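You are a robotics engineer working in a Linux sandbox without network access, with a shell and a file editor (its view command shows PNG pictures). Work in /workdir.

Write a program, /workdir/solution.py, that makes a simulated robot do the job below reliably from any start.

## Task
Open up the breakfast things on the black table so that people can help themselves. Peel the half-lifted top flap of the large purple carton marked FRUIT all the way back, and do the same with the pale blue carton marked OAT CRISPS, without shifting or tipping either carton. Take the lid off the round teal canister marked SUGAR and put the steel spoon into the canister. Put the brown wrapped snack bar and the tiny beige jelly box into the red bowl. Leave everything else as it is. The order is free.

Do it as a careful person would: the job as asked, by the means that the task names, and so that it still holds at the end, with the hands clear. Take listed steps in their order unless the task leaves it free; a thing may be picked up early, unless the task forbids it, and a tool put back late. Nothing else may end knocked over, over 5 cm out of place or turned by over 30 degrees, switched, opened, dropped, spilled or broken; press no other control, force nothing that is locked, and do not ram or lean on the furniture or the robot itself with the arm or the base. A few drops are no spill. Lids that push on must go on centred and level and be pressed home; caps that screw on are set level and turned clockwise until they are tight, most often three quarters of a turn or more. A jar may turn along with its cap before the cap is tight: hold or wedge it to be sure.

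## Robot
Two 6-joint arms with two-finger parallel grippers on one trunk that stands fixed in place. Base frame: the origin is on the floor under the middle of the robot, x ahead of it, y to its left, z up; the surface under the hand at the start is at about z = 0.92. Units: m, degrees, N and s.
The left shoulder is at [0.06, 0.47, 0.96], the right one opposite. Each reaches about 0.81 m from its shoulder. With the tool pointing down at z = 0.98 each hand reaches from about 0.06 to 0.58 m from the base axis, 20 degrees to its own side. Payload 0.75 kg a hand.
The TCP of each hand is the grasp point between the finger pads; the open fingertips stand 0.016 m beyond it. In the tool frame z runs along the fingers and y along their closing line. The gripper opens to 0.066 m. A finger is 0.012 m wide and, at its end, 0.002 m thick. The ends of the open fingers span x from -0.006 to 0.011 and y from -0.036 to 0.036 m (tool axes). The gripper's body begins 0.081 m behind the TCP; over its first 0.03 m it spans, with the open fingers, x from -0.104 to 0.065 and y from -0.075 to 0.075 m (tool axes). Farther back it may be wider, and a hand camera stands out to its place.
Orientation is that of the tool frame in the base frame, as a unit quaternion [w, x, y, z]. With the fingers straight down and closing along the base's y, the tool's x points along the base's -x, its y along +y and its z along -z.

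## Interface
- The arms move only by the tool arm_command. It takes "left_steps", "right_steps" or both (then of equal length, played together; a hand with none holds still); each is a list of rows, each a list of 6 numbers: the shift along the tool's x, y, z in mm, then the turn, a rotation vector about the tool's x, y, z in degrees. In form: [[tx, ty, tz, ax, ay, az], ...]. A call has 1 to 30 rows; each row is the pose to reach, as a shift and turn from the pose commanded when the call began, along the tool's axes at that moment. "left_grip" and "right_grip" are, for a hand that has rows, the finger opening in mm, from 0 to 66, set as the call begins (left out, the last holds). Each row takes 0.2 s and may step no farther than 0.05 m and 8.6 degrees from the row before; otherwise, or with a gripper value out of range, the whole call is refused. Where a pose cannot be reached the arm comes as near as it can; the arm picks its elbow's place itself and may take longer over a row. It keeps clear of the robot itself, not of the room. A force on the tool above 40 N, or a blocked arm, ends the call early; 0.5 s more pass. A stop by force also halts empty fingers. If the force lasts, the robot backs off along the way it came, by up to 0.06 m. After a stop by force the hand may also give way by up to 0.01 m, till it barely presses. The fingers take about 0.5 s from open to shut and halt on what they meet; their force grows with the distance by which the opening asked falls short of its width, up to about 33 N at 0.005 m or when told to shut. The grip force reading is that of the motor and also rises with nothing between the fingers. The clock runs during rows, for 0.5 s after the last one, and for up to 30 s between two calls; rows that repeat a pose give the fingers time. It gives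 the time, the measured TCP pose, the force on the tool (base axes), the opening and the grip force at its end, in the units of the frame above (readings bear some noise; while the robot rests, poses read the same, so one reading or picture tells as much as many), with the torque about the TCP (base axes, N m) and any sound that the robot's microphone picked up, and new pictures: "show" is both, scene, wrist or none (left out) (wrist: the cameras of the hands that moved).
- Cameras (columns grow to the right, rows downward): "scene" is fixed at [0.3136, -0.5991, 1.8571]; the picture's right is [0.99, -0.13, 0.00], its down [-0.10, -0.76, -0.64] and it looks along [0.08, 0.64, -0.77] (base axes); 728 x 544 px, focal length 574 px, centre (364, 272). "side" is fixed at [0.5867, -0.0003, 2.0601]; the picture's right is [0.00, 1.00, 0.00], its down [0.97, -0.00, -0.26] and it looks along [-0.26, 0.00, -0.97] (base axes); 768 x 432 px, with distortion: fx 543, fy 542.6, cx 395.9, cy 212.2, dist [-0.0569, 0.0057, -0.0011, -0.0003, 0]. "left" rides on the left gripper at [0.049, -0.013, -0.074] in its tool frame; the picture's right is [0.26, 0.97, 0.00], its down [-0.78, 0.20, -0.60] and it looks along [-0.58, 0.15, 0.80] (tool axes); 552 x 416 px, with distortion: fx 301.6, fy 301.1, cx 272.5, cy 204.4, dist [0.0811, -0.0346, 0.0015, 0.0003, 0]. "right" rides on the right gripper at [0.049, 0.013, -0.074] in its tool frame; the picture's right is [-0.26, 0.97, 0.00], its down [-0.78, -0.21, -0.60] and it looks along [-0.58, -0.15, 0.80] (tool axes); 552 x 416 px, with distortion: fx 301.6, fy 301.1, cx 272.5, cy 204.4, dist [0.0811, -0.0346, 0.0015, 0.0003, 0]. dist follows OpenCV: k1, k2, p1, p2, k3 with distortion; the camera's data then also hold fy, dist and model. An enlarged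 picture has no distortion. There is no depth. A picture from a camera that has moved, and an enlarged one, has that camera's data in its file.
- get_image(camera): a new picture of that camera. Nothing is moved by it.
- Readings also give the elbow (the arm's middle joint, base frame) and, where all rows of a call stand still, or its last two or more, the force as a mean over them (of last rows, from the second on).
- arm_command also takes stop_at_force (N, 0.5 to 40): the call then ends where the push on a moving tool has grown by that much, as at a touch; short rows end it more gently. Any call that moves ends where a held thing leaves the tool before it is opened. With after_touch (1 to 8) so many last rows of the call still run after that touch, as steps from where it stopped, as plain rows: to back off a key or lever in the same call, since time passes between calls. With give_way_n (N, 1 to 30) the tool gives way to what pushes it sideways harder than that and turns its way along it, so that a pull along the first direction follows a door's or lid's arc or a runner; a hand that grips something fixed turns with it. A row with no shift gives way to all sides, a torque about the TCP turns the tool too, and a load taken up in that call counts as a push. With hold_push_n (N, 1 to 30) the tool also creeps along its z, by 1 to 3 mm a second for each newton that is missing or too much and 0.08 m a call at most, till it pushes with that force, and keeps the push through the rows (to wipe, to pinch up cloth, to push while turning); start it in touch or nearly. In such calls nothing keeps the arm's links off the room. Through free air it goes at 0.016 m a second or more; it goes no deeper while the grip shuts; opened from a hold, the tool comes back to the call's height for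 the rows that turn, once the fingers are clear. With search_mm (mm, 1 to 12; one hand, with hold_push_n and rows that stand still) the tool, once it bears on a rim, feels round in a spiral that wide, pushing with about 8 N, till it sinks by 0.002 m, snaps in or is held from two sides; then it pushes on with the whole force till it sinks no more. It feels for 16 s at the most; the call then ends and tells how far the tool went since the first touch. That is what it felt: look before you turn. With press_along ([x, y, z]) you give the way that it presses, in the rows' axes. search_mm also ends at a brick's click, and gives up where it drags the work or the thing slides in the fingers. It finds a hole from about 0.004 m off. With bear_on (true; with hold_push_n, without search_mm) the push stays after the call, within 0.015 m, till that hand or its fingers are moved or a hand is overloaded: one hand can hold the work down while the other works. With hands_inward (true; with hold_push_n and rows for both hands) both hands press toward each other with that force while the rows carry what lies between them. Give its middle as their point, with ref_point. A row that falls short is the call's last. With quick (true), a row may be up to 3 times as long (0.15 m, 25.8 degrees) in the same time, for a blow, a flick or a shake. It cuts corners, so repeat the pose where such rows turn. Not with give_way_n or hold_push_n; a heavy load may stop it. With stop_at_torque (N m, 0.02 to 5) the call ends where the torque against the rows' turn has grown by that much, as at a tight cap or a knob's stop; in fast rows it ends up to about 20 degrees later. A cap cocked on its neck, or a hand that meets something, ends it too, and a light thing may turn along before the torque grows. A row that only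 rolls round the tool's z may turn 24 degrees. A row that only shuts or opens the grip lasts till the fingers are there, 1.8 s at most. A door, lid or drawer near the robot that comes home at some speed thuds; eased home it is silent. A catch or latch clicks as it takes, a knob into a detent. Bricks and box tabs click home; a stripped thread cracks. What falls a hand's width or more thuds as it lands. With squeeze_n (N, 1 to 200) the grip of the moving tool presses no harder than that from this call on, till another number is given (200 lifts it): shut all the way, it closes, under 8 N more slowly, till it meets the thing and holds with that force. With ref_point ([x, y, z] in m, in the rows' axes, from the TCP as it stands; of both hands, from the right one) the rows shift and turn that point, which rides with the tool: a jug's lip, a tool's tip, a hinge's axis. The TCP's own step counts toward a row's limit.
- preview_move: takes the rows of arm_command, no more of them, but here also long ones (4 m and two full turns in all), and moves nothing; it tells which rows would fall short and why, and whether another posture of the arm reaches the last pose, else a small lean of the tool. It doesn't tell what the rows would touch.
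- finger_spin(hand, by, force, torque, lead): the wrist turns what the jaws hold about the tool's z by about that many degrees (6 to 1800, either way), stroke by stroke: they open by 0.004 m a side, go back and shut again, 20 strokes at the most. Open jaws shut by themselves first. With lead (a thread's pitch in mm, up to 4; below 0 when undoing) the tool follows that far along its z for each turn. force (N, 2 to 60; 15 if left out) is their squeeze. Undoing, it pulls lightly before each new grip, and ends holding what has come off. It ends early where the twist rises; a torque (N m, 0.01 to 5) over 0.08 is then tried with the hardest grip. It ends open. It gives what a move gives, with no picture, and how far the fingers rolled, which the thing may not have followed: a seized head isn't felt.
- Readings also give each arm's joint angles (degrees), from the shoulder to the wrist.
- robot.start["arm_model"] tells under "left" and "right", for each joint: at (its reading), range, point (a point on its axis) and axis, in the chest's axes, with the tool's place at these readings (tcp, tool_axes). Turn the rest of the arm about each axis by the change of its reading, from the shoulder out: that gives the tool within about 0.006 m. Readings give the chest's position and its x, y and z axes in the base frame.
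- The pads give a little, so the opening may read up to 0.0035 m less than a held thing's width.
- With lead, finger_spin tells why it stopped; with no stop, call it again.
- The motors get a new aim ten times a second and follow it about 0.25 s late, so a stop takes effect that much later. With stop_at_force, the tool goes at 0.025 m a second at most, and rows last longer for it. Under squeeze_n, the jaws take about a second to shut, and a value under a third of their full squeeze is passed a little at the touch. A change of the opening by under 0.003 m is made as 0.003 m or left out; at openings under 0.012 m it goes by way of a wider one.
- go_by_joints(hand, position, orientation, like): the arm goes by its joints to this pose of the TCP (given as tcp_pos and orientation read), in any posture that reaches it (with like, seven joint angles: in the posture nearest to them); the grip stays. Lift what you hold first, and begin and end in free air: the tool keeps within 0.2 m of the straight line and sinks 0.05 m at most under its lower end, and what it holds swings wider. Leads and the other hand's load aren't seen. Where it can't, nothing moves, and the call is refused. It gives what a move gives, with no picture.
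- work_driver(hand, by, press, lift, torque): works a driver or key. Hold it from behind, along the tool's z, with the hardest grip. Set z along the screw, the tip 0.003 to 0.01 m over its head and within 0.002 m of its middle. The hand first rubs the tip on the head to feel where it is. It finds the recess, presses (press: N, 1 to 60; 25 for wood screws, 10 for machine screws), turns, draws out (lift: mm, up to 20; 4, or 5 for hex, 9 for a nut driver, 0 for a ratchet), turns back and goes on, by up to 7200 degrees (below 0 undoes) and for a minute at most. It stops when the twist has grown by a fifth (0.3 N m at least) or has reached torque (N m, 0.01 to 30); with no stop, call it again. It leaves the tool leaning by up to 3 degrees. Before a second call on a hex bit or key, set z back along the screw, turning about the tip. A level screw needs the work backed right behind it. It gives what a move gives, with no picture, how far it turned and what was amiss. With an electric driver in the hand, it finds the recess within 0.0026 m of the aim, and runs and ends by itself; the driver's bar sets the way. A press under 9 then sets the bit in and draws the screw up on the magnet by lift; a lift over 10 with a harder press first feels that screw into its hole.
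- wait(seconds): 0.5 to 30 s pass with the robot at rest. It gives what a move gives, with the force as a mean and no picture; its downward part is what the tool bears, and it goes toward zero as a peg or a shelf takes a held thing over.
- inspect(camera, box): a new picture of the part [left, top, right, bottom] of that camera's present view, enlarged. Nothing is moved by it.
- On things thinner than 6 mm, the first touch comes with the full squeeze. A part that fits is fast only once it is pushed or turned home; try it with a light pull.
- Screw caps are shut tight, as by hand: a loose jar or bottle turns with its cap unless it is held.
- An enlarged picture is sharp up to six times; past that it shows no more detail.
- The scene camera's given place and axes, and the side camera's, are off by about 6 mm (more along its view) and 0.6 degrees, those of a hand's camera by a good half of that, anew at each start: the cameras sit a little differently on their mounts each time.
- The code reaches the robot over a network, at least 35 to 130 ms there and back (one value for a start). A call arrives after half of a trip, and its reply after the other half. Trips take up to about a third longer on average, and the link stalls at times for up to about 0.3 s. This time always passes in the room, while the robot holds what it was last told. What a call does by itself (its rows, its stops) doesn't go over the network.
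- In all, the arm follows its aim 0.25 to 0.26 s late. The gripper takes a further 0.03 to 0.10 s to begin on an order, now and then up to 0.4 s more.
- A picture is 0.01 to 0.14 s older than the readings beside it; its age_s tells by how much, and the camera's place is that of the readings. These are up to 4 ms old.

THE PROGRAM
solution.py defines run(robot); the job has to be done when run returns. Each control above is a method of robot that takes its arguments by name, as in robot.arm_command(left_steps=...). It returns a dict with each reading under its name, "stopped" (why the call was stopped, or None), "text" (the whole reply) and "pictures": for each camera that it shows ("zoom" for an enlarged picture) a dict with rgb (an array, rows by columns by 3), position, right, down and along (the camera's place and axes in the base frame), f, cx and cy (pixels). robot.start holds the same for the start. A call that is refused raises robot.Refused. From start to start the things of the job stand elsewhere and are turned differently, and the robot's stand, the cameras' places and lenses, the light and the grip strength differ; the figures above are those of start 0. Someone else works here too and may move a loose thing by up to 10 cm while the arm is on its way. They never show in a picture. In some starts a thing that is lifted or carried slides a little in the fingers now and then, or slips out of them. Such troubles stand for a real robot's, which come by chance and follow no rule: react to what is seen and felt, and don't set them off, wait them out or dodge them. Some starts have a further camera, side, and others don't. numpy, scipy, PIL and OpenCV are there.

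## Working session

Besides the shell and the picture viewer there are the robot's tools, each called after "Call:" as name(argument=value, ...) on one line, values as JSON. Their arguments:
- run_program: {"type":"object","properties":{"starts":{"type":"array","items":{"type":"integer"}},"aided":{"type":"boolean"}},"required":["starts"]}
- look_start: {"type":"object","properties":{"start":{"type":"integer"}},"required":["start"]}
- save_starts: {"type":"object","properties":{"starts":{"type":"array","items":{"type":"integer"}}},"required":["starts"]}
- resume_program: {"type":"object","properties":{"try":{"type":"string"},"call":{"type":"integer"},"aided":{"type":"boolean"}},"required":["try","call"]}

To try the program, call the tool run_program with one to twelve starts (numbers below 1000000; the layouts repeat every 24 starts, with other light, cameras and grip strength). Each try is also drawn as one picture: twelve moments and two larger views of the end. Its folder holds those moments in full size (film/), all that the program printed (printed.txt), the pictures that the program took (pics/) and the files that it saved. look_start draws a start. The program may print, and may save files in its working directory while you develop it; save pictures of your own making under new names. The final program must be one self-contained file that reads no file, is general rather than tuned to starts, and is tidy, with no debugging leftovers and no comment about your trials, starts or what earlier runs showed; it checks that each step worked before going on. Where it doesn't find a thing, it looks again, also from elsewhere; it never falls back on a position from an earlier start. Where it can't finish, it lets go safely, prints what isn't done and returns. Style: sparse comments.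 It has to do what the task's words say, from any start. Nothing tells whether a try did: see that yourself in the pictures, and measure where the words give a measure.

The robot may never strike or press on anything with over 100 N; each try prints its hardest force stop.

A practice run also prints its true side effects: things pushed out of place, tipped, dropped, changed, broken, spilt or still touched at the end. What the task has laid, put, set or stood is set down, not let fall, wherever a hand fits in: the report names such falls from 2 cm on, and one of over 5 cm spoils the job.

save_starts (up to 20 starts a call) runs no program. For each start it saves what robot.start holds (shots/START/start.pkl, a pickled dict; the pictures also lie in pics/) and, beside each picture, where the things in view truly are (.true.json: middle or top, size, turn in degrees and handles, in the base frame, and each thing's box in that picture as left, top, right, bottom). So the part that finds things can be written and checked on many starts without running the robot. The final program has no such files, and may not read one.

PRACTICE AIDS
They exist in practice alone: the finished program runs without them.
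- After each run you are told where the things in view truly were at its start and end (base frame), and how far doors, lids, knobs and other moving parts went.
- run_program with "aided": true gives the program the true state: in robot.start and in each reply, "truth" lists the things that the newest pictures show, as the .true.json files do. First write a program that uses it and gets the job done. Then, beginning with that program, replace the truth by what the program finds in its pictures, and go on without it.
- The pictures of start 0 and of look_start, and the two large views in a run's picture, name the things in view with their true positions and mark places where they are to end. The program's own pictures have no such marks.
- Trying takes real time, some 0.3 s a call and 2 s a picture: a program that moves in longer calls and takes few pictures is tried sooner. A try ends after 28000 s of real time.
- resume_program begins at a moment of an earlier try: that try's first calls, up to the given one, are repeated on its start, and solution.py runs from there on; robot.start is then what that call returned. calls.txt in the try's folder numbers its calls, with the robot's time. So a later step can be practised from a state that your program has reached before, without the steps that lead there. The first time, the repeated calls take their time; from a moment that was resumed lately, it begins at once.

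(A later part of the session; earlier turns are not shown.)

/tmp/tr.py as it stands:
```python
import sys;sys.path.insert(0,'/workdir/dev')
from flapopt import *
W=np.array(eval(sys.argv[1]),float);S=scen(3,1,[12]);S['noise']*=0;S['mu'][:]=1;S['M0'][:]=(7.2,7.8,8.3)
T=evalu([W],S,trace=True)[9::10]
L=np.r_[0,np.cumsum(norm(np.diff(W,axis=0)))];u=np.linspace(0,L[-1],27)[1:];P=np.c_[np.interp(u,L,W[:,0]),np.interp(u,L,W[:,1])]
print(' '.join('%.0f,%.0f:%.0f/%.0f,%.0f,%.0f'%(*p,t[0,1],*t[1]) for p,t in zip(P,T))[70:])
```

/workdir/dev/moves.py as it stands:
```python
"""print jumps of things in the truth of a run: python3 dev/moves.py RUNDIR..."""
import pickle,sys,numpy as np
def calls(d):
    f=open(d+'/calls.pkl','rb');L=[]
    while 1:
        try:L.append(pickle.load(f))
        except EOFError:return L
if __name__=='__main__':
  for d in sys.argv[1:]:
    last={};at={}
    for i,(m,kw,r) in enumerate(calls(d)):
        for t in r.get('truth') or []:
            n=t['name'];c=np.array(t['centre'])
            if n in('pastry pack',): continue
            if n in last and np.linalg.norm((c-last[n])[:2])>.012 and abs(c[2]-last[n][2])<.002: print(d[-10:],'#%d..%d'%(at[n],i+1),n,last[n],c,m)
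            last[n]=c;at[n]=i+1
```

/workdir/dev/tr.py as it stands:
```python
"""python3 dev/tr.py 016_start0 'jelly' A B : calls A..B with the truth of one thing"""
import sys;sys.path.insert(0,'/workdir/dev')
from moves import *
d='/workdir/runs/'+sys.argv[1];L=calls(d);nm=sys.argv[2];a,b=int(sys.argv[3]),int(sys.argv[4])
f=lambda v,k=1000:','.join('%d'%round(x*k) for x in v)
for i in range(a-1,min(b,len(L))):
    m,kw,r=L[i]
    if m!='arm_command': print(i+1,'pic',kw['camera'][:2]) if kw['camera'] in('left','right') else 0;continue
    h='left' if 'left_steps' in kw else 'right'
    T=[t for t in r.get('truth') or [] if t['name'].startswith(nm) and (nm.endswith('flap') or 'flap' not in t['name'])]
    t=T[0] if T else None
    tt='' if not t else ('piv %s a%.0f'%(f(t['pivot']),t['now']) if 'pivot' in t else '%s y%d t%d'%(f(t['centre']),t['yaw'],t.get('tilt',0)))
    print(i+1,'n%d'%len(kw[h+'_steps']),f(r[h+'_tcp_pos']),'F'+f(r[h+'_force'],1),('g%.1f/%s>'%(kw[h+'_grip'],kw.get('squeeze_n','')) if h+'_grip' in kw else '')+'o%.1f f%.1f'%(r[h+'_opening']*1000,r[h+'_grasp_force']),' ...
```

Call:
run_program(starts=[108,110,10,3,24,14], aided=true)

```text
start 108: the program ran to its end; ended at 164 s after 139 calls; force stops 0; side effects: pastry box flap was not taken as far as it goes; oat box flap was not taken as far as it goes; picture: runs/032_start108/film.png
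truly, at the start (base frame, m): pastry box flap middle [0.569, 0.13, 1.13], turned to 39.6 degrees (shut 0.0, open 170.0); oat cereal box flap middle [0.569, -0.12, 1.135], turned to 39.8 degrees (shut 0.0, open 170.0); canister middle [0.369, 0.059, 0.987], turned -79.0 degrees; spoon middle [0.379, 0.319, 0.929], turned -115.0 degrees; snack bar middle [0.382, -0.261, 0.931], turned -106.0 degrees; bowl middle [0.381, -0.096, 0.946], turned 94.0 degrees; jelly box middle [0.49, -0.304, 0.945], turned -10.0 degrees; raisin box middle [0.397, -0.738, 0.987], turned 0.0 degrees; sponge middle [0.62, -0.445, 0.936]; can of soup middle [0.528, -0.74, 0.975], turned -70.0 degrees; camera power brick middle [0.645, 0.435, 0.935], turned -90.0 degrees; shortbread box middle [0.633, -0.625, 0.957], turned -87.0 degrees; right table drawer middle [0.475, -0.53, 0.781], slid to 0.0 (shut 0.0, open 0.33); lid middle [0.369, 0.059, 1.063], turned -79.0 degrees; pastry pack middle [0.578, 0.184, 0.994], turned -90.0 degrees; camera mains cord middle [0.466, 0.524, 0.761]
truly, at the end (base frame, m): pastry box flap middle [0.569, 0.13, 1.13], turned to 39.6 degrees (shut 0.0, open 170.0); oat cereal box flap middle [0.569, -0.12, 1.135], turned to 39.8 degrees (shut 0.0, open 170.0); canister middle [0.369, 0.059, 0.987], turned -79.0 degrees; spoon middle [0.371, 0.039, 1.009], turned 89.0 degrees; snack bar middle [0.382, -0.261, 0.931], turned -106.0 degrees; bowl middle [0.381, -0.096, 0.946], turned 94.0 degrees; jelly box middle [0.49, -0.304, 0.945], turned -10.0 degrees; raisin box middle [0.397, -0.738, 0.987], turned 0.0 degrees; lid middle [0.529, 0.317, 0.942], turned -39.0 degrees; sponge middle [0.62, -0.445, 0.936]; can of soup middle [0.528, -0.74, 0.975],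 turned -70.0 degrees; camera power brick middle [0.645, 0.435, 0.935], turned -90.0 degrees; shortbread box middle [0.633, -0.625, 0.957], turned -87.0 degrees; right table drawer middle [0.475, -0.53, 0.781], slid to 0.0 (shut 0.0, open 0.33); pastry pack middle [0.578, 0.184, 0.994], turned -90.0 degrees; camera mains cord middle [0.466, 0.524, 0.761]
truly, parts that move: pastry box flap turns from 0 (shut) to 170 (open) degrees: 39.6 at the start, 39.6 to 39.6 on the way, 39.6 at the end; oat cereal box flap turns from 0 (shut) to 170 (open) degrees: 39.8 at the start, 39.8 to 39.8 on the way, 39.8 at the end; right table drawer slides from 0 (shut) to 330 (open) mm: 0 at the start, 0 to 0 on the way, 0 at the end; left table drawer slides from 0 (shut) to 330 (open) mm: 0 at the start, 0 to 0 on the way, 0 at the end
lifted t33 y-114 [0.39, 0.336, 0.972] 0.0102
 turn 32 t118 y-62 [0.379, 0.041, 1.18]
Setback: the spoon has turned in the fingers
 turn 0 t87 y76 [0.359, 0.066, 1.172]
True

start 110: the program ran to its end; ended at 254 s after 191 calls; force stops 0; side effects: pastry box flap was not taken as far as it goes; oat box flap was not taken as far as it goes; picture: runs/032_start110/film.png
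truly, at the start (base frame, m): pastry box flap middle [0.602, 0.103, 1.13], turned to 39.6 degrees (shut 0.0, open 170.0); oat cereal box flap middle [0.602, -0.147, 1.135], turned to 39.8 degrees (shut 0.0, open 170.0); canister middle [0.425, 0.034, 0.987], turned -165.0 degrees; spoon middle [0.458, 0.192, 0.929], turned -40.0 degrees; snack bar middle [0.437, -0.284, 0.931], turned 100.0 degrees; bowl middle [0.44, -0.117, 0.946], turned -90.0 degrees; jelly box middle [0.505, -0.362, 0.945], turned 65.0 degrees; sponge middle [0.62, -0.545, 0.936]; raisin box middle [0.397, -0.838, 0.987], turned 0.0 degrees; camera power brick middle [0.645, 0.335, 0.935], turned -90.0 degrees; camera mains cord middle [0.466, 0.424, 0.761]; right table drawer middle [0.475, -0.63, 0.781], slid to 0.0 (shut 0.0, open 0.33)
truly, at the end (base frame, m): pastry box flap middle [0.602, 0.103, 1.13], turned to 39.6 degrees (shut 0.0, open 170.0); oat cereal box flap middle [0.602, -0.147, 1.135], turned to 39.8 degrees (shut 0.0, open 170.0); canister middle [0.425, 0.035, 0.987], turned -165.0 degrees; spoon middle [0.485, -0.026, 1.0], turned -47.0 degrees; snack bar middle [0.437, -0.284, 0.931], turned 100.0 degrees; bowl middle [0.44, -0.117, 0.946], turned -90.0 degrees; jelly box middle [0.505, -0.362, 0.945], turned 65.0 degrees; lid middle [0.438, 0.334, 0.942], turned -145.0 degrees; sponge middle [0.62, -0.545, 0.936]; raisin box middle [0.397, -0.838, 0.987], turned 0.0 degrees; camera mains cord middle [0.466, 0.424, 0.761]; camera power brick middle [0.645, 0.335, 0.935], turned -90.0 degrees; right table drawer middle [0.475, -0.63, 0.781], slid to 0.0 (shut 0.0, open 0.33)
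truly, parts that move: pastry box flap turns from 0 (shut) to 170 (open) degrees: 39.6 at the start, 39.6 to 39.6 on the way, 39.6 at the end; oat cereal box flap turns from 0 (shut) to 170 (open) degrees: 39.8 at the start, 39.8 to 39.8 on the way, 39.8 at the end; right table drawer slides from 0 (shut) to 330 (open) mm: 0 at the start, 0 to 0 on the way, 0 at the end; left table drawer slides from 0 (shut) to 330 (open) mm: 0 at the start, 0 to 0 on the way, 0 at the end
lifted t33 y-40 [0.448, 0.202, 0.971] 0.0102
Setback: the canister is not in view
 turn 0 t119 y-45 [0.446, 0.024, 1.186]
Setback: the spoon was not found
False

start 10: the program ran to its end; ended at 184 s after 126 calls; force stops 0; side effects: pastry box flap was not taken as far as it goes; oat box flap was not taken as far as it goes; picture: runs/032_start10/film.png
truly, at the start (base frame, m): pastry box flap middle [0.552, 0.099, 1.13], turned to 39.6 degrees (shut 0.0, open 170.0); oat cereal box flap middle [0.552, -0.151, 1.135], turned to 39.8 degrees (shut 0.0, open 170.0); canister middle [0.362, 0.041, 0.987], turned 130.0 degrees; spoon middle [0.342, 0.276, 0.929], turned 158.0 degrees; snack bar middle [0.378, -0.337, 0.931], turned -118.0 degrees; bowl middle [0.362, -0.144, 0.946], turned 98.0 degrees; jelly box middle [0.6, -0.306, 0.945], turned -18.0 degrees; raisin box middle [0.347, -0.688, 0.987], turned 0.0 degrees; can of soup middle [0.478, -0.69, 0.975], turned -70.0 degrees; sponge middle [0.57, -0.395, 0.936]; shortbread box middle [0.583, -0.575, 0.957], turned -87.0 degrees; camera power brick middle [0.595, 0.485, 0.935], turned -90.0 degrees; rice cake box middle [0.365, -0.816, 1.005], turned -96.0 degrees; right table drawer middle [0.425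, -0.48, 0.781], slid to 0.0 (shut 0.0, open 0.33); pastry pack middle [0.539, 0.153, 0.994], turned -90.0 degrees; camera mains cord middle [0.416, 0.574, 0.761]
truly, at the end (base frame, m): pastry box flap middle [0.552, 0.099, 1.13], turned to 39.6 degrees (shut 0.0, open 170.0); oat cereal box flap middle [0.552, -0.151, 1.135], turned to 39.8 degrees (shut 0.0, open 170.0); canister middle [0.361, 0.04, 0.987], turned 130.0 degrees; spoon middle [0.343, 0.285, 0.929], turned 156.0 degrees; snack bar middle [0.378, -0.337, 0.931], turned -118.0 degrees; bowl middle [0.362, -0.144, 0.946], turned 98.0 degrees; jelly box middle [0.6, -0.306, 0.945], turned -18.0 degrees; raisin box middle [0.347, -0.688, 0.987], turned 0.0 degrees; lid middle [0.477, 0.356, 0.942], turned 170.0 degrees; can of soup middle [0.478, -0.69, 0.975], turned -70.0 degrees; sponge middle [0.57, -0.395, 0.936]; shortbread box middle [0.583, -0.575, 0.957], turned -87.0 degrees; camera power brick middle [0.595, 0.485, 0.935], turned -90.0 degrees; rice cake box middle [0.365, -0.816, 1.005], turned -96.0 degrees; right table drawer middle [0.425, -0.48, 0.781], slid to 0.0 (shut 0.0, open 0.33); pastry pack middle [0.539, 0.153, 0.994], turned -90.0 degrees
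truly, parts that move: pastry box flap turns from 0 (shut) to 170 (open) degrees: 39.6 at the start, 39.6 to 39.6 on the way, 39.6 at the end; oat cereal box flap turns from 0 (shut) to 170 (open) degrees: 39.8 at the start, 39.8 to 39.8 on the way, 39.8 at the end; right table drawer slides from 0 (shut) to 330 (open) mm: 0 at the start, 0 to 0 on the way, 0 at the end; left table drawer slides from 0 (shut) to 330 (open) mm: 0 at the start, 0 to 0 on the way, 0 at the end
lifted t91 y161 [0.36, 0.266, 0.97] 0.0015
 turn -60 t97 y-49 [0.388, 0.009, 1.196]
Setback: the spoon has turned in the fingers
Setback: there is no way to put the spoon down
False

start 3: the program ran to its end; ended at 240 s after 191 calls; force stops 1, the hardest at 40 N; side effects: pastry box flap was not taken as far as it goes; oat box flap was not taken as far as it goes; picture: runs/032_start3/film.png
truly, at the start (base frame, m): pastry box flap middle [0.552, 0.194, 1.13], turned to 39.6 degrees (shut 0.0, open 170.0); oat cereal box flap middle [0.552, -0.056, 1.135], turned to 39.8 degrees (shut 0.0, open 170.0); canister middle [0.417, 0.153, 0.987], turned 3.0 degrees; spoon middle [0.401, 0.288, 0.929], turned 4.0 degrees; snack bar middle [0.314, -0.204, 0.931], turned -140.0 degrees; bowl middle [0.384, -0.049, 0.946], turned 166.0 degrees; jelly box middle [0.606, -0.251, 0.945], turned 79.0 degrees; sponge middle [0.57, -0.495, 0.936]; lid middle [0.417, 0.153, 1.063], turned 3.0 degrees; raisin box middle [0.347, -0.788, 0.987], turned 0.0 degrees; camera power brick middle [0.595, 0.385, 0.935], turned -90.0 degrees; pastry pack middle [0.561, 0.248, 0.994], turned -90.0 degrees; shortbread box middle [0.583, -0.675, 0.957], turned -87.0 degrees; pastry box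 middle [0.55, 0.194, 1.015], turned -90.0 degrees; can of soup middle [0.478, -0.79, 0.975], turned -70.0 degrees; right table drawer middle [0.425, -0.58, 0.781], slid to 0.0 (shut 0.0, open 0.33)
truly, at the end (base frame, m): pastry box flap middle [0.552, 0.194, 1.13], turned to 39.6 degrees (shut 0.0, open 170.0); oat cereal box flap middle [0.552, -0.056, 1.135], turned to 39.8 degrees (shut 0.0, open 170.0); canister middle [0.417, 0.153, 0.987], turned 3.0 degrees; spoon middle [0.429, 0.141, 1.007], turned 135.0 degrees; snack bar middle [0.314, -0.204, 0.931], turned -140.0 degrees; bowl middle [0.384, -0.049, 0.946], turned 166.0 degrees; jelly box middle [0.606, -0.251, 0.945], turned 79.0 degrees; lid middle [0.36, 0.392, 0.942], turned 23.0 degrees; sponge middle [0.57, -0.495, 0.936]; raisin box middle [0.347, -0.788, 0.987], turned 0.0 degrees; camera power brick middle [0.595, 0.385, 0.935], turned -90.0 degrees; pastry pack middle [0.561, 0.248, 0.994], turned -90.0 degrees; shortbread box middle [0.583, -0.675, 0.957], turned -87.0 degrees; pastry box middle [0.55, 0.194, 1.015], turned -90.0 degrees; can of soup middle [0.478, -0.79, 0.975], turned -70.0 degrees; camera mains cord middle [0.416, 0.474, 0.761]
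truly, parts that move: pastry box flap turns from 0 (shut) to 170 (open) degrees: 39.6 at the start, 39.6 to 39.6 on the way, 39.6 at the end; oat cereal box flap turns from 0 (shut) to 170 (open) degrees: 39.8 at the start, 39.8 to 39.8 on the way, 39.8 at the end; right table drawer slides from 0 (shut) to 330 (open) mm: 0 at the start, 0 to 0 on the way, 0 at the end; left table drawer slides from 0 (shut) to 330 (open) mm: 0 at the start, 0 to 0 on the way, 0 at the end
Setback: the spoon has moved
Setback: the left arm stopped in row 5 (left hand): the held thing left the tool; the commanded pose is now the measured one
lifted t32 y15 [0.344, 0.313, 0.971] 0.0101
 turn 32 t118 y-47 [0.427, 0.139, 1.186]
Setback: the spoon has turned in the fingers
 turn 0 t87 y141 [0.41, 0.165, 1.175]
True

start 24: the program ran to its end; ended at 173 s after 134 calls; force stops 0; side effects: pastry box flap was not taken as far as it goes; oat box flap was not taken as far as it goes; picture: runs/032_start24/film.png
truly, at the start (base frame, m): pastry box flap middle [0.552, 0.208, 1.13], turned to 39.6 degrees (shut 0.0, open 170.0); oat cereal box flap middle [0.552, -0.042, 1.135], turned to 39.8 degrees (shut 0.0, open 170.0); canister middle [0.386, 0.162, 0.987], turned 76.0 degrees; spoon middle [0.343, 0.324, 0.929], turned 164.0 degrees; snack bar middle [0.341, -0.225, 0.931], turned 60.0 degrees; bowl middle [0.364, -0.055, 0.946], turned 172.0 degrees; jelly box middle [0.565, -0.3, 0.945], turned -176.0 degrees; lid middle [0.386, 0.162, 1.063], turned 76.0 degrees; sponge middle [0.57, -0.495, 0.936]; raisin box middle [0.347, -0.788, 0.987], turned 0.0 degrees; camera power brick middle [0.595, 0.385, 0.935], turned -90.0 degrees; pastry box middle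 [0.55, 0.208, 1.015], turned -90.0 degrees; shortbread box middle [0.583, -0.675, 0.957], turned -87.0 degrees; can of soup middle [0.478, -0.79, 0.975], turned -70.0 degrees; right table drawer middle [0.425, -0.58, 0.781], slid to 0.0 (shut 0.0, open 0.33); camera mains cord middle [0.416, 0.474, 0.761]
truly, at the end (base frame, m): pastry box flap middle [0.552, 0.208, 1.13], turned to 39.6 degrees (shut 0.0, open 170.0); oat cereal box flap middle [0.552, -0.042, 1.135], turned to 39.8 degrees (shut 0.0, open 170.0); canister middle [0.386, 0.162, 0.987], turned 76.0 degrees; spoon middle [0.37, 0.146, 1.008], turned 20.0 degrees; snack bar middle [0.341, -0.225, 0.931], turned 60.0 degrees; bowl middle [0.364, -0.055, 0.946], turned 172.0 degrees; jelly box middle [0.565, -0.3, 0.945], turned -176.0 degrees; lid middle [0.38, 0.401, 0.942], turned 96.0 degrees; sponge middle [0.57, -0.495, 0.936]; raisin box middle [0.347, -0.788, 0.987], turned 0.0 degrees; camera power brick middle [0.595, 0.385, 0.935], turned -90.0 degrees; pastry box middle [0.55, 0.208, 1.015], turned -90.0 degrees; shortbread box middle [0.583, -0.675, 0.957], turned -87.0 degrees; can of soup middle [0.478, -0.79, 0.975], turned -70.0 degrees; right table drawer middle [0.425, -0.58, 0.781], slid to 0.0 (shut 0.0, open 0.33); camera mains cord middle [0.416, 0.474, 0.761]
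truly, parts that move: pastry box flap turns from 0 (shut) to 170 (open) degrees: 39.6 at the start, 39.6 to 39.6 on the way, 39.6 at the end; oat cereal box flap turns from 0 (shut) to 170 (open) degrees: 39.8 at the start, 39.8 to 39.8 on the way, 39.8 at the end; right table drawer slides from 0 (shut) to 330 (open) mm: 0 at the start, 0 to 0 on the way, 0 at the end; left table drawer slides from 0 (shut) to 330 (open) mm: 0 at the start, 0 to 0 on the way, 0 at the end
lifted t93 y167 [0.361, 0.317, 0.975] 0.0014
 turn 0 t99 y-8 [0.402, 0.158, 1.18]
True

start 14: the program ran to its end; ended at 161 s after 123 calls; force stops 0; side effects: pastry box flap was not taken as far as it goes; oat box flap was not taken as far as it goes; picture: runs/032_start14/film.png
truly, at the start (base frame, m): pastry box flap middle [0.602, 0.103, 1.13], turned to 39.6 degrees (shut 0.0, open 170.0); oat cereal box flap middle [0.602, -0.147, 1.135], turned to 39.8 degrees (shut 0.0, open 170.0); canister middle [0.425, 0.034, 0.987], turned -165.0 degrees; spoon middle [0.458, 0.192, 0.929], turned -40.0 degrees; snack bar middle [0.437, -0.284, 0.931], turned 100.0 degrees; bowl middle [0.44, -0.117, 0.946], turned -90.0 degrees; jelly box middle [0.505, -0.362, 0.945], turned 65.0 degrees; sponge middle [0.62, -0.545, 0.936]; raisin box middle [0.397, -0.838, 0.987], turned 0.0 degrees; camera power brick middle [0.645, 0.335, 0.935], turned -90.0 degrees; camera mains cord middle [0.466, 0.424, 0.761]; right table drawer middle [0.475, -0.63, 0.781], slid to 0.0 (shut 0.0, open 0.33)
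truly, at the end (base frame, m): pastry box flap middle [0.602, 0.103, 1.13], turned to 39.6 degrees (shut 0.0, open 170.0); oat cereal box flap middle [0.602, -0.147, 1.135], turned to 39.8 degrees (shut 0.0, open 170.0); canister middle [0.425, 0.035, 0.987], turned -165.0 degrees; spoon middle [0.458, 0.195, 0.929], turned -40.0 degrees; snack bar middle [0.437, -0.284, 0.931], turned 100.0 degrees; bowl middle [0.44, -0.117, 0.946], turned -90.0 degrees; jelly box middle [0.505, -0.362, 0.945], turned 65.0 degrees; lid middle [0.439, 0.335, 0.942], turned -145.0 degrees; sponge middle [0.62, -0.545, 0.936]; raisin box middle [0.397, -0.838, 0.987], turned 0.0 degrees; camera power brick middle [0.645, 0.335, 0.935], turned -90.0 degrees; camera mains cord middle [0.466, 0.424, 0.761]; right table drawer middle [0.475, -0.63, 0.781], slid to 0.0 (shut 0.0, open 0.33)
truly, parts that move: pastry box flap turns from 0 (shut) to 170 (open) degrees: 39.6 at the start, 39.6 to 39.6 on the way, 39.6 at the end; oat cereal box flap turns from 0 (shut) to 170 (open) degrees: 39.8 at the start, 39.8 to 39.8 on the way, 39.8 at the end; right table drawer slides from 0 (shut) to 330 (open) mm: 0 at the start, 0 to 0 on the way, 0 at the end; left table drawer slides from 0 (shut) to 330 (open) mm: 0 at the start, 0 to 0 on the way, 0 at the end
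lifted t33 y-40 [0.447, 0.202, 0.971] 0.0106
 turn -56 t138 y-45 [0.458, 0.013, 1.193]
Setback: the spoon has turned in the fingers
Setback: there is no way to put the spoon down
False
```

```bash
cd /workdir && grep -n -i "force\b\|stopped" runs/032_start3/dev.txt | cut -c1-260 | head; OMP_NUM_THREADS=1 python3 dev/tr.py 032_start3 spoon 64 125 | grep -v pic; grep "study" runs/032_start3/dev.txt | cut -c1-130 | tail -22
```

```text
118:#106 t136 l rows5 end[12.0, 5.6, -30.3, -1.6, 0.9, -0.2] gripNone -> tcp[0.3035, 0.3035, 0.9582] F[2.0, -3.0, 2.0] op0.0000 gf26 stopped in row 5 (left hand): the held thing left the tool; the commanded pose is now the measured one 
156:#140 t183 l rows5 end[0.1, 0.0, -0.2, -0.0, 0.0, -0.0] grip0.0 -> tcp[0.3042, 0.3029, 0.9344] F[2.0, -3.0, 2.0] op0.0258 gf0 stopped in row 1 (left hand): the force on the tool passed its limit at 40 N (the readings are from after the stop); the commanded 
64 n19 368,341,1113 F-9,6,-10 g66.0/>o65.5 f0.1 | 401,288,929 y4 t0 
65 n9 395,302,1133 F-10,7,-10 g66.0/>o65.5 f0.1 | 401,288,929 y4 t0 
69 n6 329,283,1005 F11,-7,4 g66.0/>o65.5 f0.1 | 401,288,929 y4 t0 
73 n3 327,279,1006 F10,-7,1 o65.5 f0.1 | 401,288,929 y4 t0 
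74 n4 327,279,995 F0,-1,7 o65.5 f0.0 | 401,288,929 y4 t0 
75 n3 328,279,982 F0,-2,7 o65.5 f0.0 | 364,319,929 y13 t17 
76 n3 332,280,971 F0,-2,7 o65.5 f0.1 | 364,319,929 y13 t17 
80 n8 310,276,1032 F2,1,-9 o65.5 f0.1 | 364,319,929 y13 t17 
81 n5 356,326,1134 F-9,4,-10 g66.0/>o65.5 f0.1 | 364,319,929 y13 t17 
85 n6 287,300,1005 F9,-7,4 g66.0/>o65.5 f0.0 | 364,319,929 y13 t17 
89 n3 288,301,1003 F-5,3,-2 o65.5 f0.1 | 364,319,929 y13 t17 
90 n3 290,301,993 F-1,-1,7 o65.5 f0.1 | 364,319,929 y13 t17 
91 n3 294,304,982 F-1,-1,7 o65.5 f0.1 | 364,319,929 y13 t17 
92 n3 295,302,969 F0,-2,7 o65.5 f0.2 | 364,319,929 y13 t17 
96 n2 295,303,968 F0,-3,4 g38.0/>o37.6 f0.2 | 364,319,929 y13 t17 
97 n3 295,303,966 F-1,-3,7 o37.6 f0.0 | 364,319,929 y13 t17 
98 n3 297,304,962 F0,-1,8 o37.6 f0.1 | 364,319,929 y13 t17 
99 n3 298,303,958 F0,-1,7 o37.6 f0.1 | 364,319,929 y13 t17 
100 n3 298,304,952 F-1,-2,7 o37.6 f0.0 | 364,319,929 y13 t17 
101 n3 300,304,947 F0,-2,8 o37.6 f0.0 | 364,319,929 y13 t17 
102 n4 301,304,943 F0,-2,7 o37.6 f0.0 | 364,319,929 y13 t17 
103 n3 302,305,938 F0,-2,8 o37.6 f0.1 | 364,319,929 y13 t17 
104 n3 302,304,935 F0,-2,5 o37.6 f0.0 | 364,319,929 y13 t17 
105 n5 302,305,935 F-2,0,3 g0.0/200>o9.7 f33.0 | 364,319,929 y14 t14 
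106 n5 304,304,958 F2,-3,2 o0.0 f25.7 | 363,320,929 y15 t4 STOP
107 n5 303,304,958 F1,-2,3 g0.0/200>o0.0 f25.4 | 363,320,929 y15 t4 
108 n5 303,304,958 F2,-2,2 g38.0/200>o38.0 f0.0 | 363,320,929 y15 t4 
109 n8 290,298,1029 F3,0,-9 o38.0 f0.1 | 363,320,929 y15 t4 
110 n16 330,329,1069 F-8,2,-7 g66.0/>o65.9 f0.1 | 363,320,929 y15 t4 
114 n16 351,331,1133 F-8,6,-9 g66.0/>o65.9 f0.2 | 363,320,929 y15 t4 
118 n6 289,299,998 F10,-8,5 g66.0/>o65.9 f0.1 | 363,320,929 y15 t4 
122 n3 289,298,1003 F1,0,-9 o65.9 f0.0 | 363,320,929 y15 t4 
123 n4 290,300,992 F-1,-2,8 o65.9 f0.1 | 363,320,929 y15 t4 
124 n3 292,300,980 F1,-1,6 o65.9 f0.1 | 363,320,929 y15 t4 
125 n3 295,301,969 F-1,-1,7 o65.9 f0.0 | 363,320,929 y15 t4 
  study15 ['spoon', 'oat', 'bar', 'jelly', 'fruit', 'bowl', 'canister'] found ['bowl', 'canister', 'fruit', 'oat', 'bar', 'jelly',
  study18 ['bowl', 'canister', 'fruit', 'oat', 'bar', 'jelly', 'spoon'] found ['bowl', 'canister', 'fruit', 'oat', 'bar', 'jelly',
  study22 ['canister'] found ['canister'] :: canister 2,-1/0 cpu0.4
  study29 ['canister'] found ['canister'] :: canister 2,-1/0 cpu0.4
  study61 ['lid', ''] found ['lid'] :: lid 1,-1/0 cpu0.4
  study63 ['bowl', 'canister', 'fruit', 'oat', 'bar', 'jelly', 'spoon', 'lid'] found ['bowl', 'canister', 'fruit', 'oat', 'lid', '
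  study68 ['spoon'] found ['spoon'] :: spoon 1,-2/1 cpu0.5
  study72 ['spoon'] found ['spoon'] :: spoon 0,-1/1 cpu0.5
  study79 ['spoon'] found ['spoon'] :: spoon 0,-2/-1 cpu0.5
  study84 ['spoon'] found ['spoon'] :: spoon 0,-2/-1 cpu0.5
  study88 ['spoon'] found ['spoon'] :: spoon 0,-1/-1 cpu0.4
  study95 ['spoon'] found ['spoon'] :: spoon 0,-2/-1 cpu0.4
  study113 ['spoon', ''] found ['spoon'] :: spoon 0,-1/-1 cpu1.9
  study117 ['spoon'] found ['spoon'] :: spoon 0,-2/-0 cpu0.5
  study121 ['spoon'] found ['spoon'] :: spoon 1,-1/-0 cpu0.4
  study128 ['spoon'] found ['spoon'] :: spoon 1,-1/-0 cpu0.4
  study147 ['canister'] found ['canister'] :: canister 2,0/0 cpu0.2
  study153 ['canister'] found ['canister'] :: canister 2,0/0 cpu0.3
  study156 ['canister'] found ['canister'] :: canister 2,0/0 cpu0.2
  study160 ['canister'] found ['canister'] :: canister 2,0/0 cpu0.4
  study176 ['canister'] found ['canister'] :: canister 1,0/0 cpu0.4
  study190 ['canister'] found ['canister'] :: canister 2,0/0 cpu0.4
```

View /workdir/runs/032_start3/film.png

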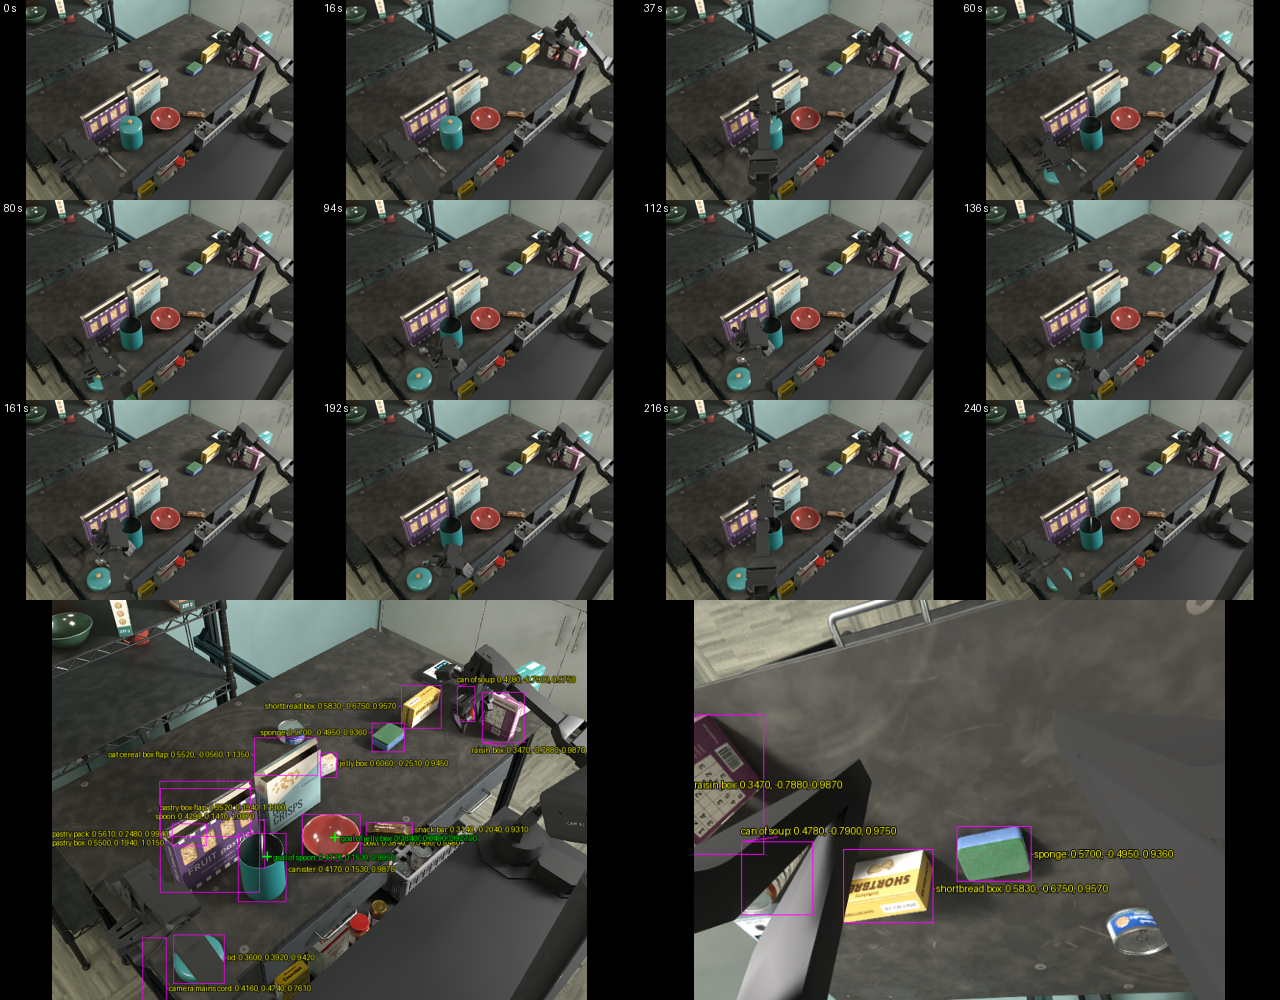

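```bash
cd /workdir && OMP_NUM_THREADS=1 python3 dev/tr.py 032_start3 spoon 128 146 | grep -v pic; sed -n '150,160p' runs/032_start3/dev.txt | cut -c1-420; python3 - <<'E'
import sys;sys.path.insert(0,'/workdir/dev')
from moves import *
L=calls('/workdir/runs/032_start3')
for i in (137,138,139,140): 
    m,kw,r=L[i];print(i+1,np.round(kw['left_steps'],2).tolist(),r['left_joint angles'],r['left_torque']);
print(L[139][2]['text'][:900])
E
```

```text
129 n2 295,301,968 F4,-2,5 g38.0/>o38.0 f0.1 | 363,320,929 y15 t4 
130 n3 296,302,966 F1,-1,7 o38.0 f0.0 | 363,320,929 y15 t4 
131 n3 296,301,960 F-2,0,4 o38.0 f0.1 | 363,320,929 y15 t4 
132 n3 296,300,956 F-1,-2,6 o38.0 f0.1 | 363,320,929 y15 t4 
133 n3 298,300,954 F-1,-2,7 o38.0 f0.0 | 363,320,929 y15 t4 
134 n4 299,300,948 F0,-1,7 o38.0 f0.1 | 363,320,929 y15 t4 
135 n4 301,302,942 F-1,-2,7 o38.0 f0.1 | 363,320,929 y15 t4 
136 n3 302,303,940 F1,1,7 o38.0 f0.1 | 363,320,929 y15 t4 
137 n3 302,302,935 F2,0,7 o38.0 f0.1 | 363,320,929 y15 t4 
138 n2 302,302,935 F-2,2,13 o38.4 f1.5 | 363,320,929 y15 t4 
139 n2 303,301,934 F-5,-1,25 o39.1 f3.4 | 363,320,929 y15 t4 
140 n5 304,303,934 F2,-3,2 g0.0/200>o25.8 f0.0 | 364,320,929 y15 t3 STOP
141 n5 304,304,934 F3,-2,4 g0.0/200>o9.9 f33.0 | 364,320,929 y15 t4 
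142 n5 303,300,957 F0,-1,-10 o9.9 f33.4 | 363,317,951 y16 t3 
143 n5 303,299,958 F2,-3,-8 g0.0/5>o10.5 f6.9 | 363,316,942 y16 t11 
144 n6 289,297,1005 F2,0,-10 o10.7 f7.4 | 344,313,970 y15 t33 
145 n5 289,297,1006 F4,-2,-5 g0.0/200>o10.1 f32.5 | 344,313,971 y15 t32 
#134 t177 l rows4 end[-0.4, 0.3, 4.6, -0.1, 0.1, -0.0] gripNone -> tcp[0.2993, 0.2999, 0.948] F[0.0, -1.0, 7.0] op0.0380 gf0  
#135 t178 l rows4 end[-1.0, -0.8, 4.6, 0.0, 0.0, 0.2] gripNone -> tcp[0.3007, 0.3024, 0.9422] F[-1.0, -2.0, 7.0] op0.0380 gf0  
#136 t179 l rows3 end[-1.2, -0.5, 2.9, 0.4, -0.1, -0.4] gripNone -> tcp[0.3019, 0.3034, 0.9395] F[1.0, 1.0, 7.0] op0.0380 gf0  
#137 t180 l rows3 end[-1.3, 0.8, 5.1, -0.3, 0.1, 0.1] gripNone -> tcp[0.3023, 0.302, 0.9348] F[2.0, 0.0, 7.0] op0.0380 gf0  
#138 t182 l rows2 end[0.4, 1.1, 1.5, -0.0, 0.1, -0.3] gripNone -> tcp[0.3025, 0.3018, 0.9346] F[-2.0, 2.0, 13.0] op0.0384 gf2  
#139 t182 l rows2 end[0.0, -0.4, 2.2, 0.1, 0.2, -0.3] gripNone -> tcp[0.303, 0.3014, 0.9341] F[-5.0, -1.0, 25.0] op0.0391 gf3  
#140 t183 l rows5 end[0.1, 0.0, -0.2, -0.0, 0.0, -0.0] grip0.0 -> tcp[0.3042, 0.3029, 0.9344] F[2.0, -3.0, 2.0] op0.0258 gf0 stopped in row 1 (left hand): the force on the tool passed its limit at 40 N (the readings are from after the stop); the commanded pose is now the measured one 
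#141 t185 l rows5 end[0.0, 0.0, 0.0, 0.0, 0.0, 0.0] grip0.0 -> tcp[0.3039, 0.3035, 0.9344] F[3.0, -2.0, 4.0] op0.0099 gf33  
#142 t187 l rows5 end[10.5, 6.7, -28.6, -1.8, 0.3, -0.5] gripNone -> tcp[0.303, 0.2999, 0.9568] F[0.0, -1.0, -10.0] op0.0099 gf33  
#143 t188 l rows5 end[0.0, 0.0, -0.0, -0.0, 0.0, 0.0] grip0.0 -> tcp[0.3033, 0.2994, 0.9579] F[2.0, -3.0, -8.0] op0.0105 gf7  
#144 t190 l rows6 end[-0.2, 2.5, -49.7, -0.4, -1.1, 1.3] gripNone -> tcp[0.2889, 0.2971, 1.0048] F[2.0, 0.0, -10.0] op0.0107 gf7  
138 [[0.38, 1.05, 1.53, -0.01, 0.07, -0.35], [0.38, 1.05, 1.53, -0.01, 0.07, -0.35]] [44.8, -14.0, 0.0, 132.4, -19.4, 50.9, -107.3] [0.58, 0.41, 0.23]
139 [[0.03, -0.41, 2.17, 0.06, 0.23, -0.28], [0.03, -0.41, 2.17, 0.06, 0.23, -0.28]] [44.9, -14.0, 0.0, 132.5, -19.7, 50.6, -106.7] [1.01, 0.61, 0.37]
140 [[0.08, 0.03, -0.2, -0.04, 0.02, -0.01], [0.08, 0.03, -0.2, -0.04, 0.02, -0.01], [0.08, 0.03, -0.2, -0.04, 0.02, -0.01], [0.08, 0.03, -0.2, -0.04, 0.02, -0.01], [0.08, 0.03, -0.2, -0.04, 0.02, -0.01]] [45.0, -13.9, 0.0, 132.5, -20.6, 50.7, -106.8] [0.5, 0.1, 0.04]
141 [[0.0, 0.0, 0.0, 0.0, 0.0, 0.0], [0.0, 0.0, 0.0, 0.0, 0.0, 0.0], [0.0, 0.0, 0.0, 0.0, 0.0, 0.0], [0.0, 0.0, 0.0, 0.0, 0.0, 0.0], [0.0, 0.0, 0.0, 0.0, 0.0, 0.0]] [44.8, -14.0, 0.0, 132.5, -20.4, 50.8, -106.7] [0.39, 0.13, 0.02]
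time_s: 183.3
left_tcp_pos: [0.3042, 0.3029, 0.9344]
left_orientation: [0.002, 0.974, 0.142, 0.174]
left_force: [1.5, -2.7, 1.5]
left_torque: [0.5, 0.1, 0.04]
left_opening: 0.0258
left_grasp_force: 0.0
left_joint angles: [45.0, -13.9, 0.0, 132.5, -20.6, 50.7, -106.8]
left_elbow: [0.05, 0.4797, 1.266]
right_tcp_pos: [0.2953, -0.4697, 1.1602]
right_orientation: [-0.004, 0.003, 1.0, 0.004]
right_force: [-0.1, 0.4, 0.7]
right_torque: [0.05, -0.02, 0.02]
right_opening: 0.0659
right_grasp_force: 0.0
right_joint angles: [-0.2, -20.1, 0.0, 91.0, 0.5, 109.4, 0.2]
right_elbow: [0.0131, -0.4702, 1.2622]
left joints allow a turn about the tool's z of: [60.0, -280.0]
chest position: [0.0001, -0.0, 0.96]
chest axes: [[1.0, 0.0, 0.0], [0.0, 1.0, 0.0001], [0.0, -0.0001, 1.0]]
stops so far: 1, the hardest at 40 N
stopped in row 1 (left hand): the force on the tool passed its limit at 40 N (the readings a
```

```bash
cd /workdir && cat > dev/t_land.py <<'E'
"""vertical force in the calls before each first grip on lid / spoon"""
import sys,glob;sys.path.insert(0,'/workdir/dev')
from moves import *
for d in sorted(sum([glob.glob('/workdir/runs/'+g) for g in sys.argv[1:]],[])):
    try: L=[c for c in calls(d) if c[0]=='arm_command' and 'left_steps' in c[1]]
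    except Exception: continue
    for k,(m,kw,r) in enumerate(L):
        if kw.get('left_grip')==0 and r['left_tcp_pos'][2]<0.95 and L[k-1][2]['left_opening']>0.03:
            z=r['left_tcp_pos'][2]
            print('%-13s'%d[14:],' '.join('%4.1f/%2.0f'%((q[2]['left_tcp_pos'][2]-z)*1e3,q[2]['left_force'][2]) for q in L[k-5:k+1]),'o%.1f'%(r['left_opening']*1e3),'-> %.1f'%(L[k+1][2]['left_opening']*1e3),'S' if L[k+1][2]['stopped'] else '')
E
python3 dev/t_land.py '02[1-9]_*' '03*'
```

```text
021_start11   20.7/ 7 14.3/ 8 10.4/ 5  5.6/ 6  0.1/ 7  0.0/ 7 o10.0 -> 10.0 
021_start12    9.1/ 6  4.0/ 6  0.0/13  0.0/18  0.1/19  0.0/18 o10.0 -> 10.0 
021_start13    9.6/ 5  6.8/ 6  2.1/ 6  1.7/16  1.4/18  0.0/ 6 o10.1 -> 10.1 
021_start15    7.6/ 6  4.5/ 6  0.6/ 7  0.2/12  0.1/19  0.0/18 o10.1 -> 10.1 
021_start16   14.8/ 7 10.9/ 7  7.0/ 6  2.6/ 6  0.4/ 6  0.0/ 9 o10.0 -> 10.0 
021_start21   14.7/ 4  9.0/ 4  4.5/ 4  1.2/ 4  0.1/ 5  0.0/ 6 o9.9 -> 9.9 
022_start17   16.4/ 6 11.0/ 7  5.6/ 6  1.9/ 6  0.3/ 7  0.0/ 8 o10.3 -> 10.3 
022_start18   13.9/ 8  9.7/ 7  4.8/ 8  1.5/ 7 -0.1/ 8  0.0/ 8 o9.8 -> 9.8 
022_start19    9.4/ 6  4.3/ 7  2.0/ 4 -0.1/12 -0.1/10  0.0/10 o10.0 -> 10.0 
022_start23   14.3/ 6  8.8/ 6  2.5/ 3  0.0/ 6 -0.1/ 9  0.0/ 6 o10.1 -> 10.1 
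022_start24   19.8/ 6 13.2/ 5  9.3/ 5  5.6/ 2  0.1/ 9  0.0/ 6 o9.8 -> 9.8 
022_start25   16.1/ 7 11.0/ 6  6.5/ 6  2.2/ 7 -0.1/ 8  0.0/ 9 o10.1 -> 10.1 
022_start27   13.0/ 4  9.6/ 8  5.3/ 7  1.0/ 7  0.2/17  0.0/11 o9.9 -> 9.9 
022_start44   14.6/ 7 11.3/ 6  6.6/ 4  2.0/ 7  0.3/10  0.0/13 o10.1 -> 10.1 
023_start49   13.0/ 6  7.6/ 4  4.5/ 5  1.6/ 7  0.0/12  0.0/10 o9.9 -> 9.9 
023_start50   18.0/ 6 15.1/ 6 11.4/ 7  5.2/ 8  0.8/ 7  0.0/ 6 o9.9 -> 9.9 
023_start52   15.2/ 8 11.3/ 8  7.0/ 7  2.4/ 8  0.1/11  0.0/12 o9.7 -> 9.7 
023_start53   12.7/ 5 11.3/ 5  6.3/ 6  2.0/ 7  0.1/10  0.0/12 o10.3 -> 10.3 
023_start54   14.8/ 7 10.6/ 6  6.6/ 8  2.6/ 6  0.8/ 7  0.0/10 o9.8 -> 9.8 
023_start55   17.9/ 7 13.0/ 6  7.1/ 5  2.6/ 6 -1.1/ 7  0.0/ 5 o10.3 -> 10.3 
023_start57   19.5/ 6 13.7/ 6  8.6/ 6  4.8/ 2  0.8/ 7  0.0/ 0 o10.2 -> 10.2 
023_start62   13.9/ 5  8.9/ 6  4.8/ 7  0.9/ 6  0.3/14  0.0/ 9 o10.3 -> 10.3 
024_start72   12.2/ 6  8.8/ 6  3.1/ 5  0.9/ 4  0.4/ 6  0.0/10 o9.9 -> 9.9 
024_start75    7.3/ 7  4.9/ 8  0.2/11  0.2/16  0.1/20  0.0/ 4 o9.5 -> 9.5 
024_start75    8.1/ 7  2.8/ 6  0.0/14  0.0/19 -0.1/21  0.0/ 2 o9.7 -> 9.7 
024_start75    8.0/ 7  2.8/ 6  0.1/12  0.1/16  0.0/20  0.0/ 1 o31.3 -> 9.5 
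024_start75    2.7/ 6  0.0/12  0.0/16 -0.1/20 -0.1/ 1  0.0/ 0 o9.5 -> 9.5 
024_start82    7.0/ 6  3.2/ 5  0.1/ 6 -0.1/13 -0.1/16  0.0/16 o1.6 -> 1.6 
029_start108   8.7/ 6  5.1/ 6  0.2/ 8  0.1/11  0.0/15  0.0/14 o9.9 -> 9.9 
029_start110  12.9/ 6  9.7/ 6  5.2/ 7  0.9/ 7  0.3/10  0.0/11 o10.2 -> 10.2 
029_start110  18.2/ 6 14.4/ 7 10.4/ 7  5.2/ 6  0.3/ 6  0.0/ 8 o10.3 -> 10.3 
029_start110  19.1/ 7 14.3/ 6  8.7/ 6  5.0/ 7 -0.1/ 4  0.0/ 9 o10.0 -> 10.0 
029_start110  18.1/ 7 13.5/ 7  9.8/ 7  4.9/ 6  0.4/ 7  0.0/ 8 o10.2 -> 10.2 
030_start10   19.0/ 3 15.2/ 7  9.5/ 6  5.6/ 7  0.2/ 7  0.0/ 8 o6.5 -> 6.5 
030_start10   20.7/ 5 14.7/ 7 11.5/ 5  6.2/ 7  0.4/ 2  0.0/ 8 o10.2 -> 10.2 
030_start10   15.2/ 7 10.2/ 4  6.3/ 7  3.0/ 7  0.8/ 8  0.0/ 9 o9.3 -> 9.3 
030_start10   16.4/ 8 11.5/ 6  7.6/ 8  2.6/ 6  0.7/ 7  0.0/ 5 o7.7 -> 7.7 
030_start10   16.0/ 7 11.2/ 7  6.9/ 7  2.0/ 6  0.4/ 7  0.0/ 6 o6.5 -> 6.5 
030_start108  17.2/ 7 14.4/ 6  9.2/ 6  4.0/ 4  0.7/ 6  0.0/ 6 o0.0 -> 0.0 
030_start108  14.2/ 7 10.1/ 6  6.7/ 7  2.7/ 6  0.3/ 4  0.0/ 7 o8.4 -> 8.4 
030_start108  15.3/ 7  9.8/ 6  6.2/ 6  1.8/ 6  0.2/ 6  0.0/ 6 o7.1 -> 1.5 
030_start108  19.9/ 6 13.8/ 7  9.9/ 7  5.7/ 6  0.8/ 6  0.0/ 7 o5.6 -> 5.6 
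030_start108  20.4/ 2 15.0/-2  9.2/ 6  5.2/ 5  0.6/ 5  0.0/ 6 o9.9 -> 9.9 
030_start108   8.4/ 4  6.4/ 4  2.6/ 4  2.0/ 5  1.3/ 5  0.0/ 5 o9.0 -> 8.7 
030_start108  16.5/ 6  9.1/ 2  5.9/ 4  1.6/ 5  0.2/ 9  0.0/ 8 o9.9 -> 9.9 
030_start108  13.9/ 7 10.0/ 6  5.9/ 4  2.7/ 6  0.2/ 9  0.0/ 8 o9.0 -> 9.0 
030_start108  19.1/ 7 13.8/ 6 10.2/ 6  5.2/ 7  0.3/ 2  0.0/ 7 o7.7 -> 7.7 
030_start108  15.6/ 6 11.0/ 7  6.3/ 6  2.4/ 6  0.2/ 9  0.0/ 9 o5.3 -> 5.3 
031_start10   14.3/ 2  7.4/ 6  5.4/ 2  1.2/ 1 -0.1/ 2  0.0/ 2 o9.9 -> 1.5 
031_start10   18.3/ 8 13.0/ 6  9.0/ 4  4.0/ 5 -0.5/ 2  0.0/ 5 o5.0 -> 1.5 
031_start108  17.8/ 7 14.4/ 6  9.7/ 7  5.1/ 7  0.5/ 9  0.0/ 9 o9.9 -> 9.9 
031_start110  16.4/ 7 11.7/ 7  6.4/ 6  2.8/ 7  0.3/ 9  0.0/12 o10.0 -> 10.0 
031_start3    14.1/ 7 10.4/ 8  6.3/ 7  2.1/ 8  0.2/10  0.0/ 9 o10.1 -> 10.1 
032_start10   13.0/ 7  7.5/ 6  5.4/ 0  1.8/ 1  0.6/ 2  0.0/ 2 o9.9 -> 1.5 
032_start108  14.1/ 6  9.4/ 6  5.4/ 7  1.0/ 7  0.2/11  0.0/15 o9.9 -> 9.9 
032_start110  15.7/ 7 12.3/ 5  6.8/ 5  2.8/ 6  1.0/ 7  0.0/10 o10.0 -> 10.0 
032_start14   15.6/ 6 11.1/ 6  6.5/ 7  2.1/ 6  0.5/ 7  0.0/ 9 o10.4 -> 10.4 
032_start24   14.5/ 6  9.7/ 4  5.2/ 5  4.0/ 6  0.8/ 6  0.0/ 9 o1.4 -> 1.4 
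032_start3    17.5/ 7 12.3/ 8  8.1/ 7  3.5/ 8  0.4/ 5  0.0/ 3 o9.7 -> 0.0 S
032_start3     7.8/ 7  5.1/ 7  0.4/ 7  0.2/13 -0.3/25  0.0/ 2 o25.8 -> 9.9 
```

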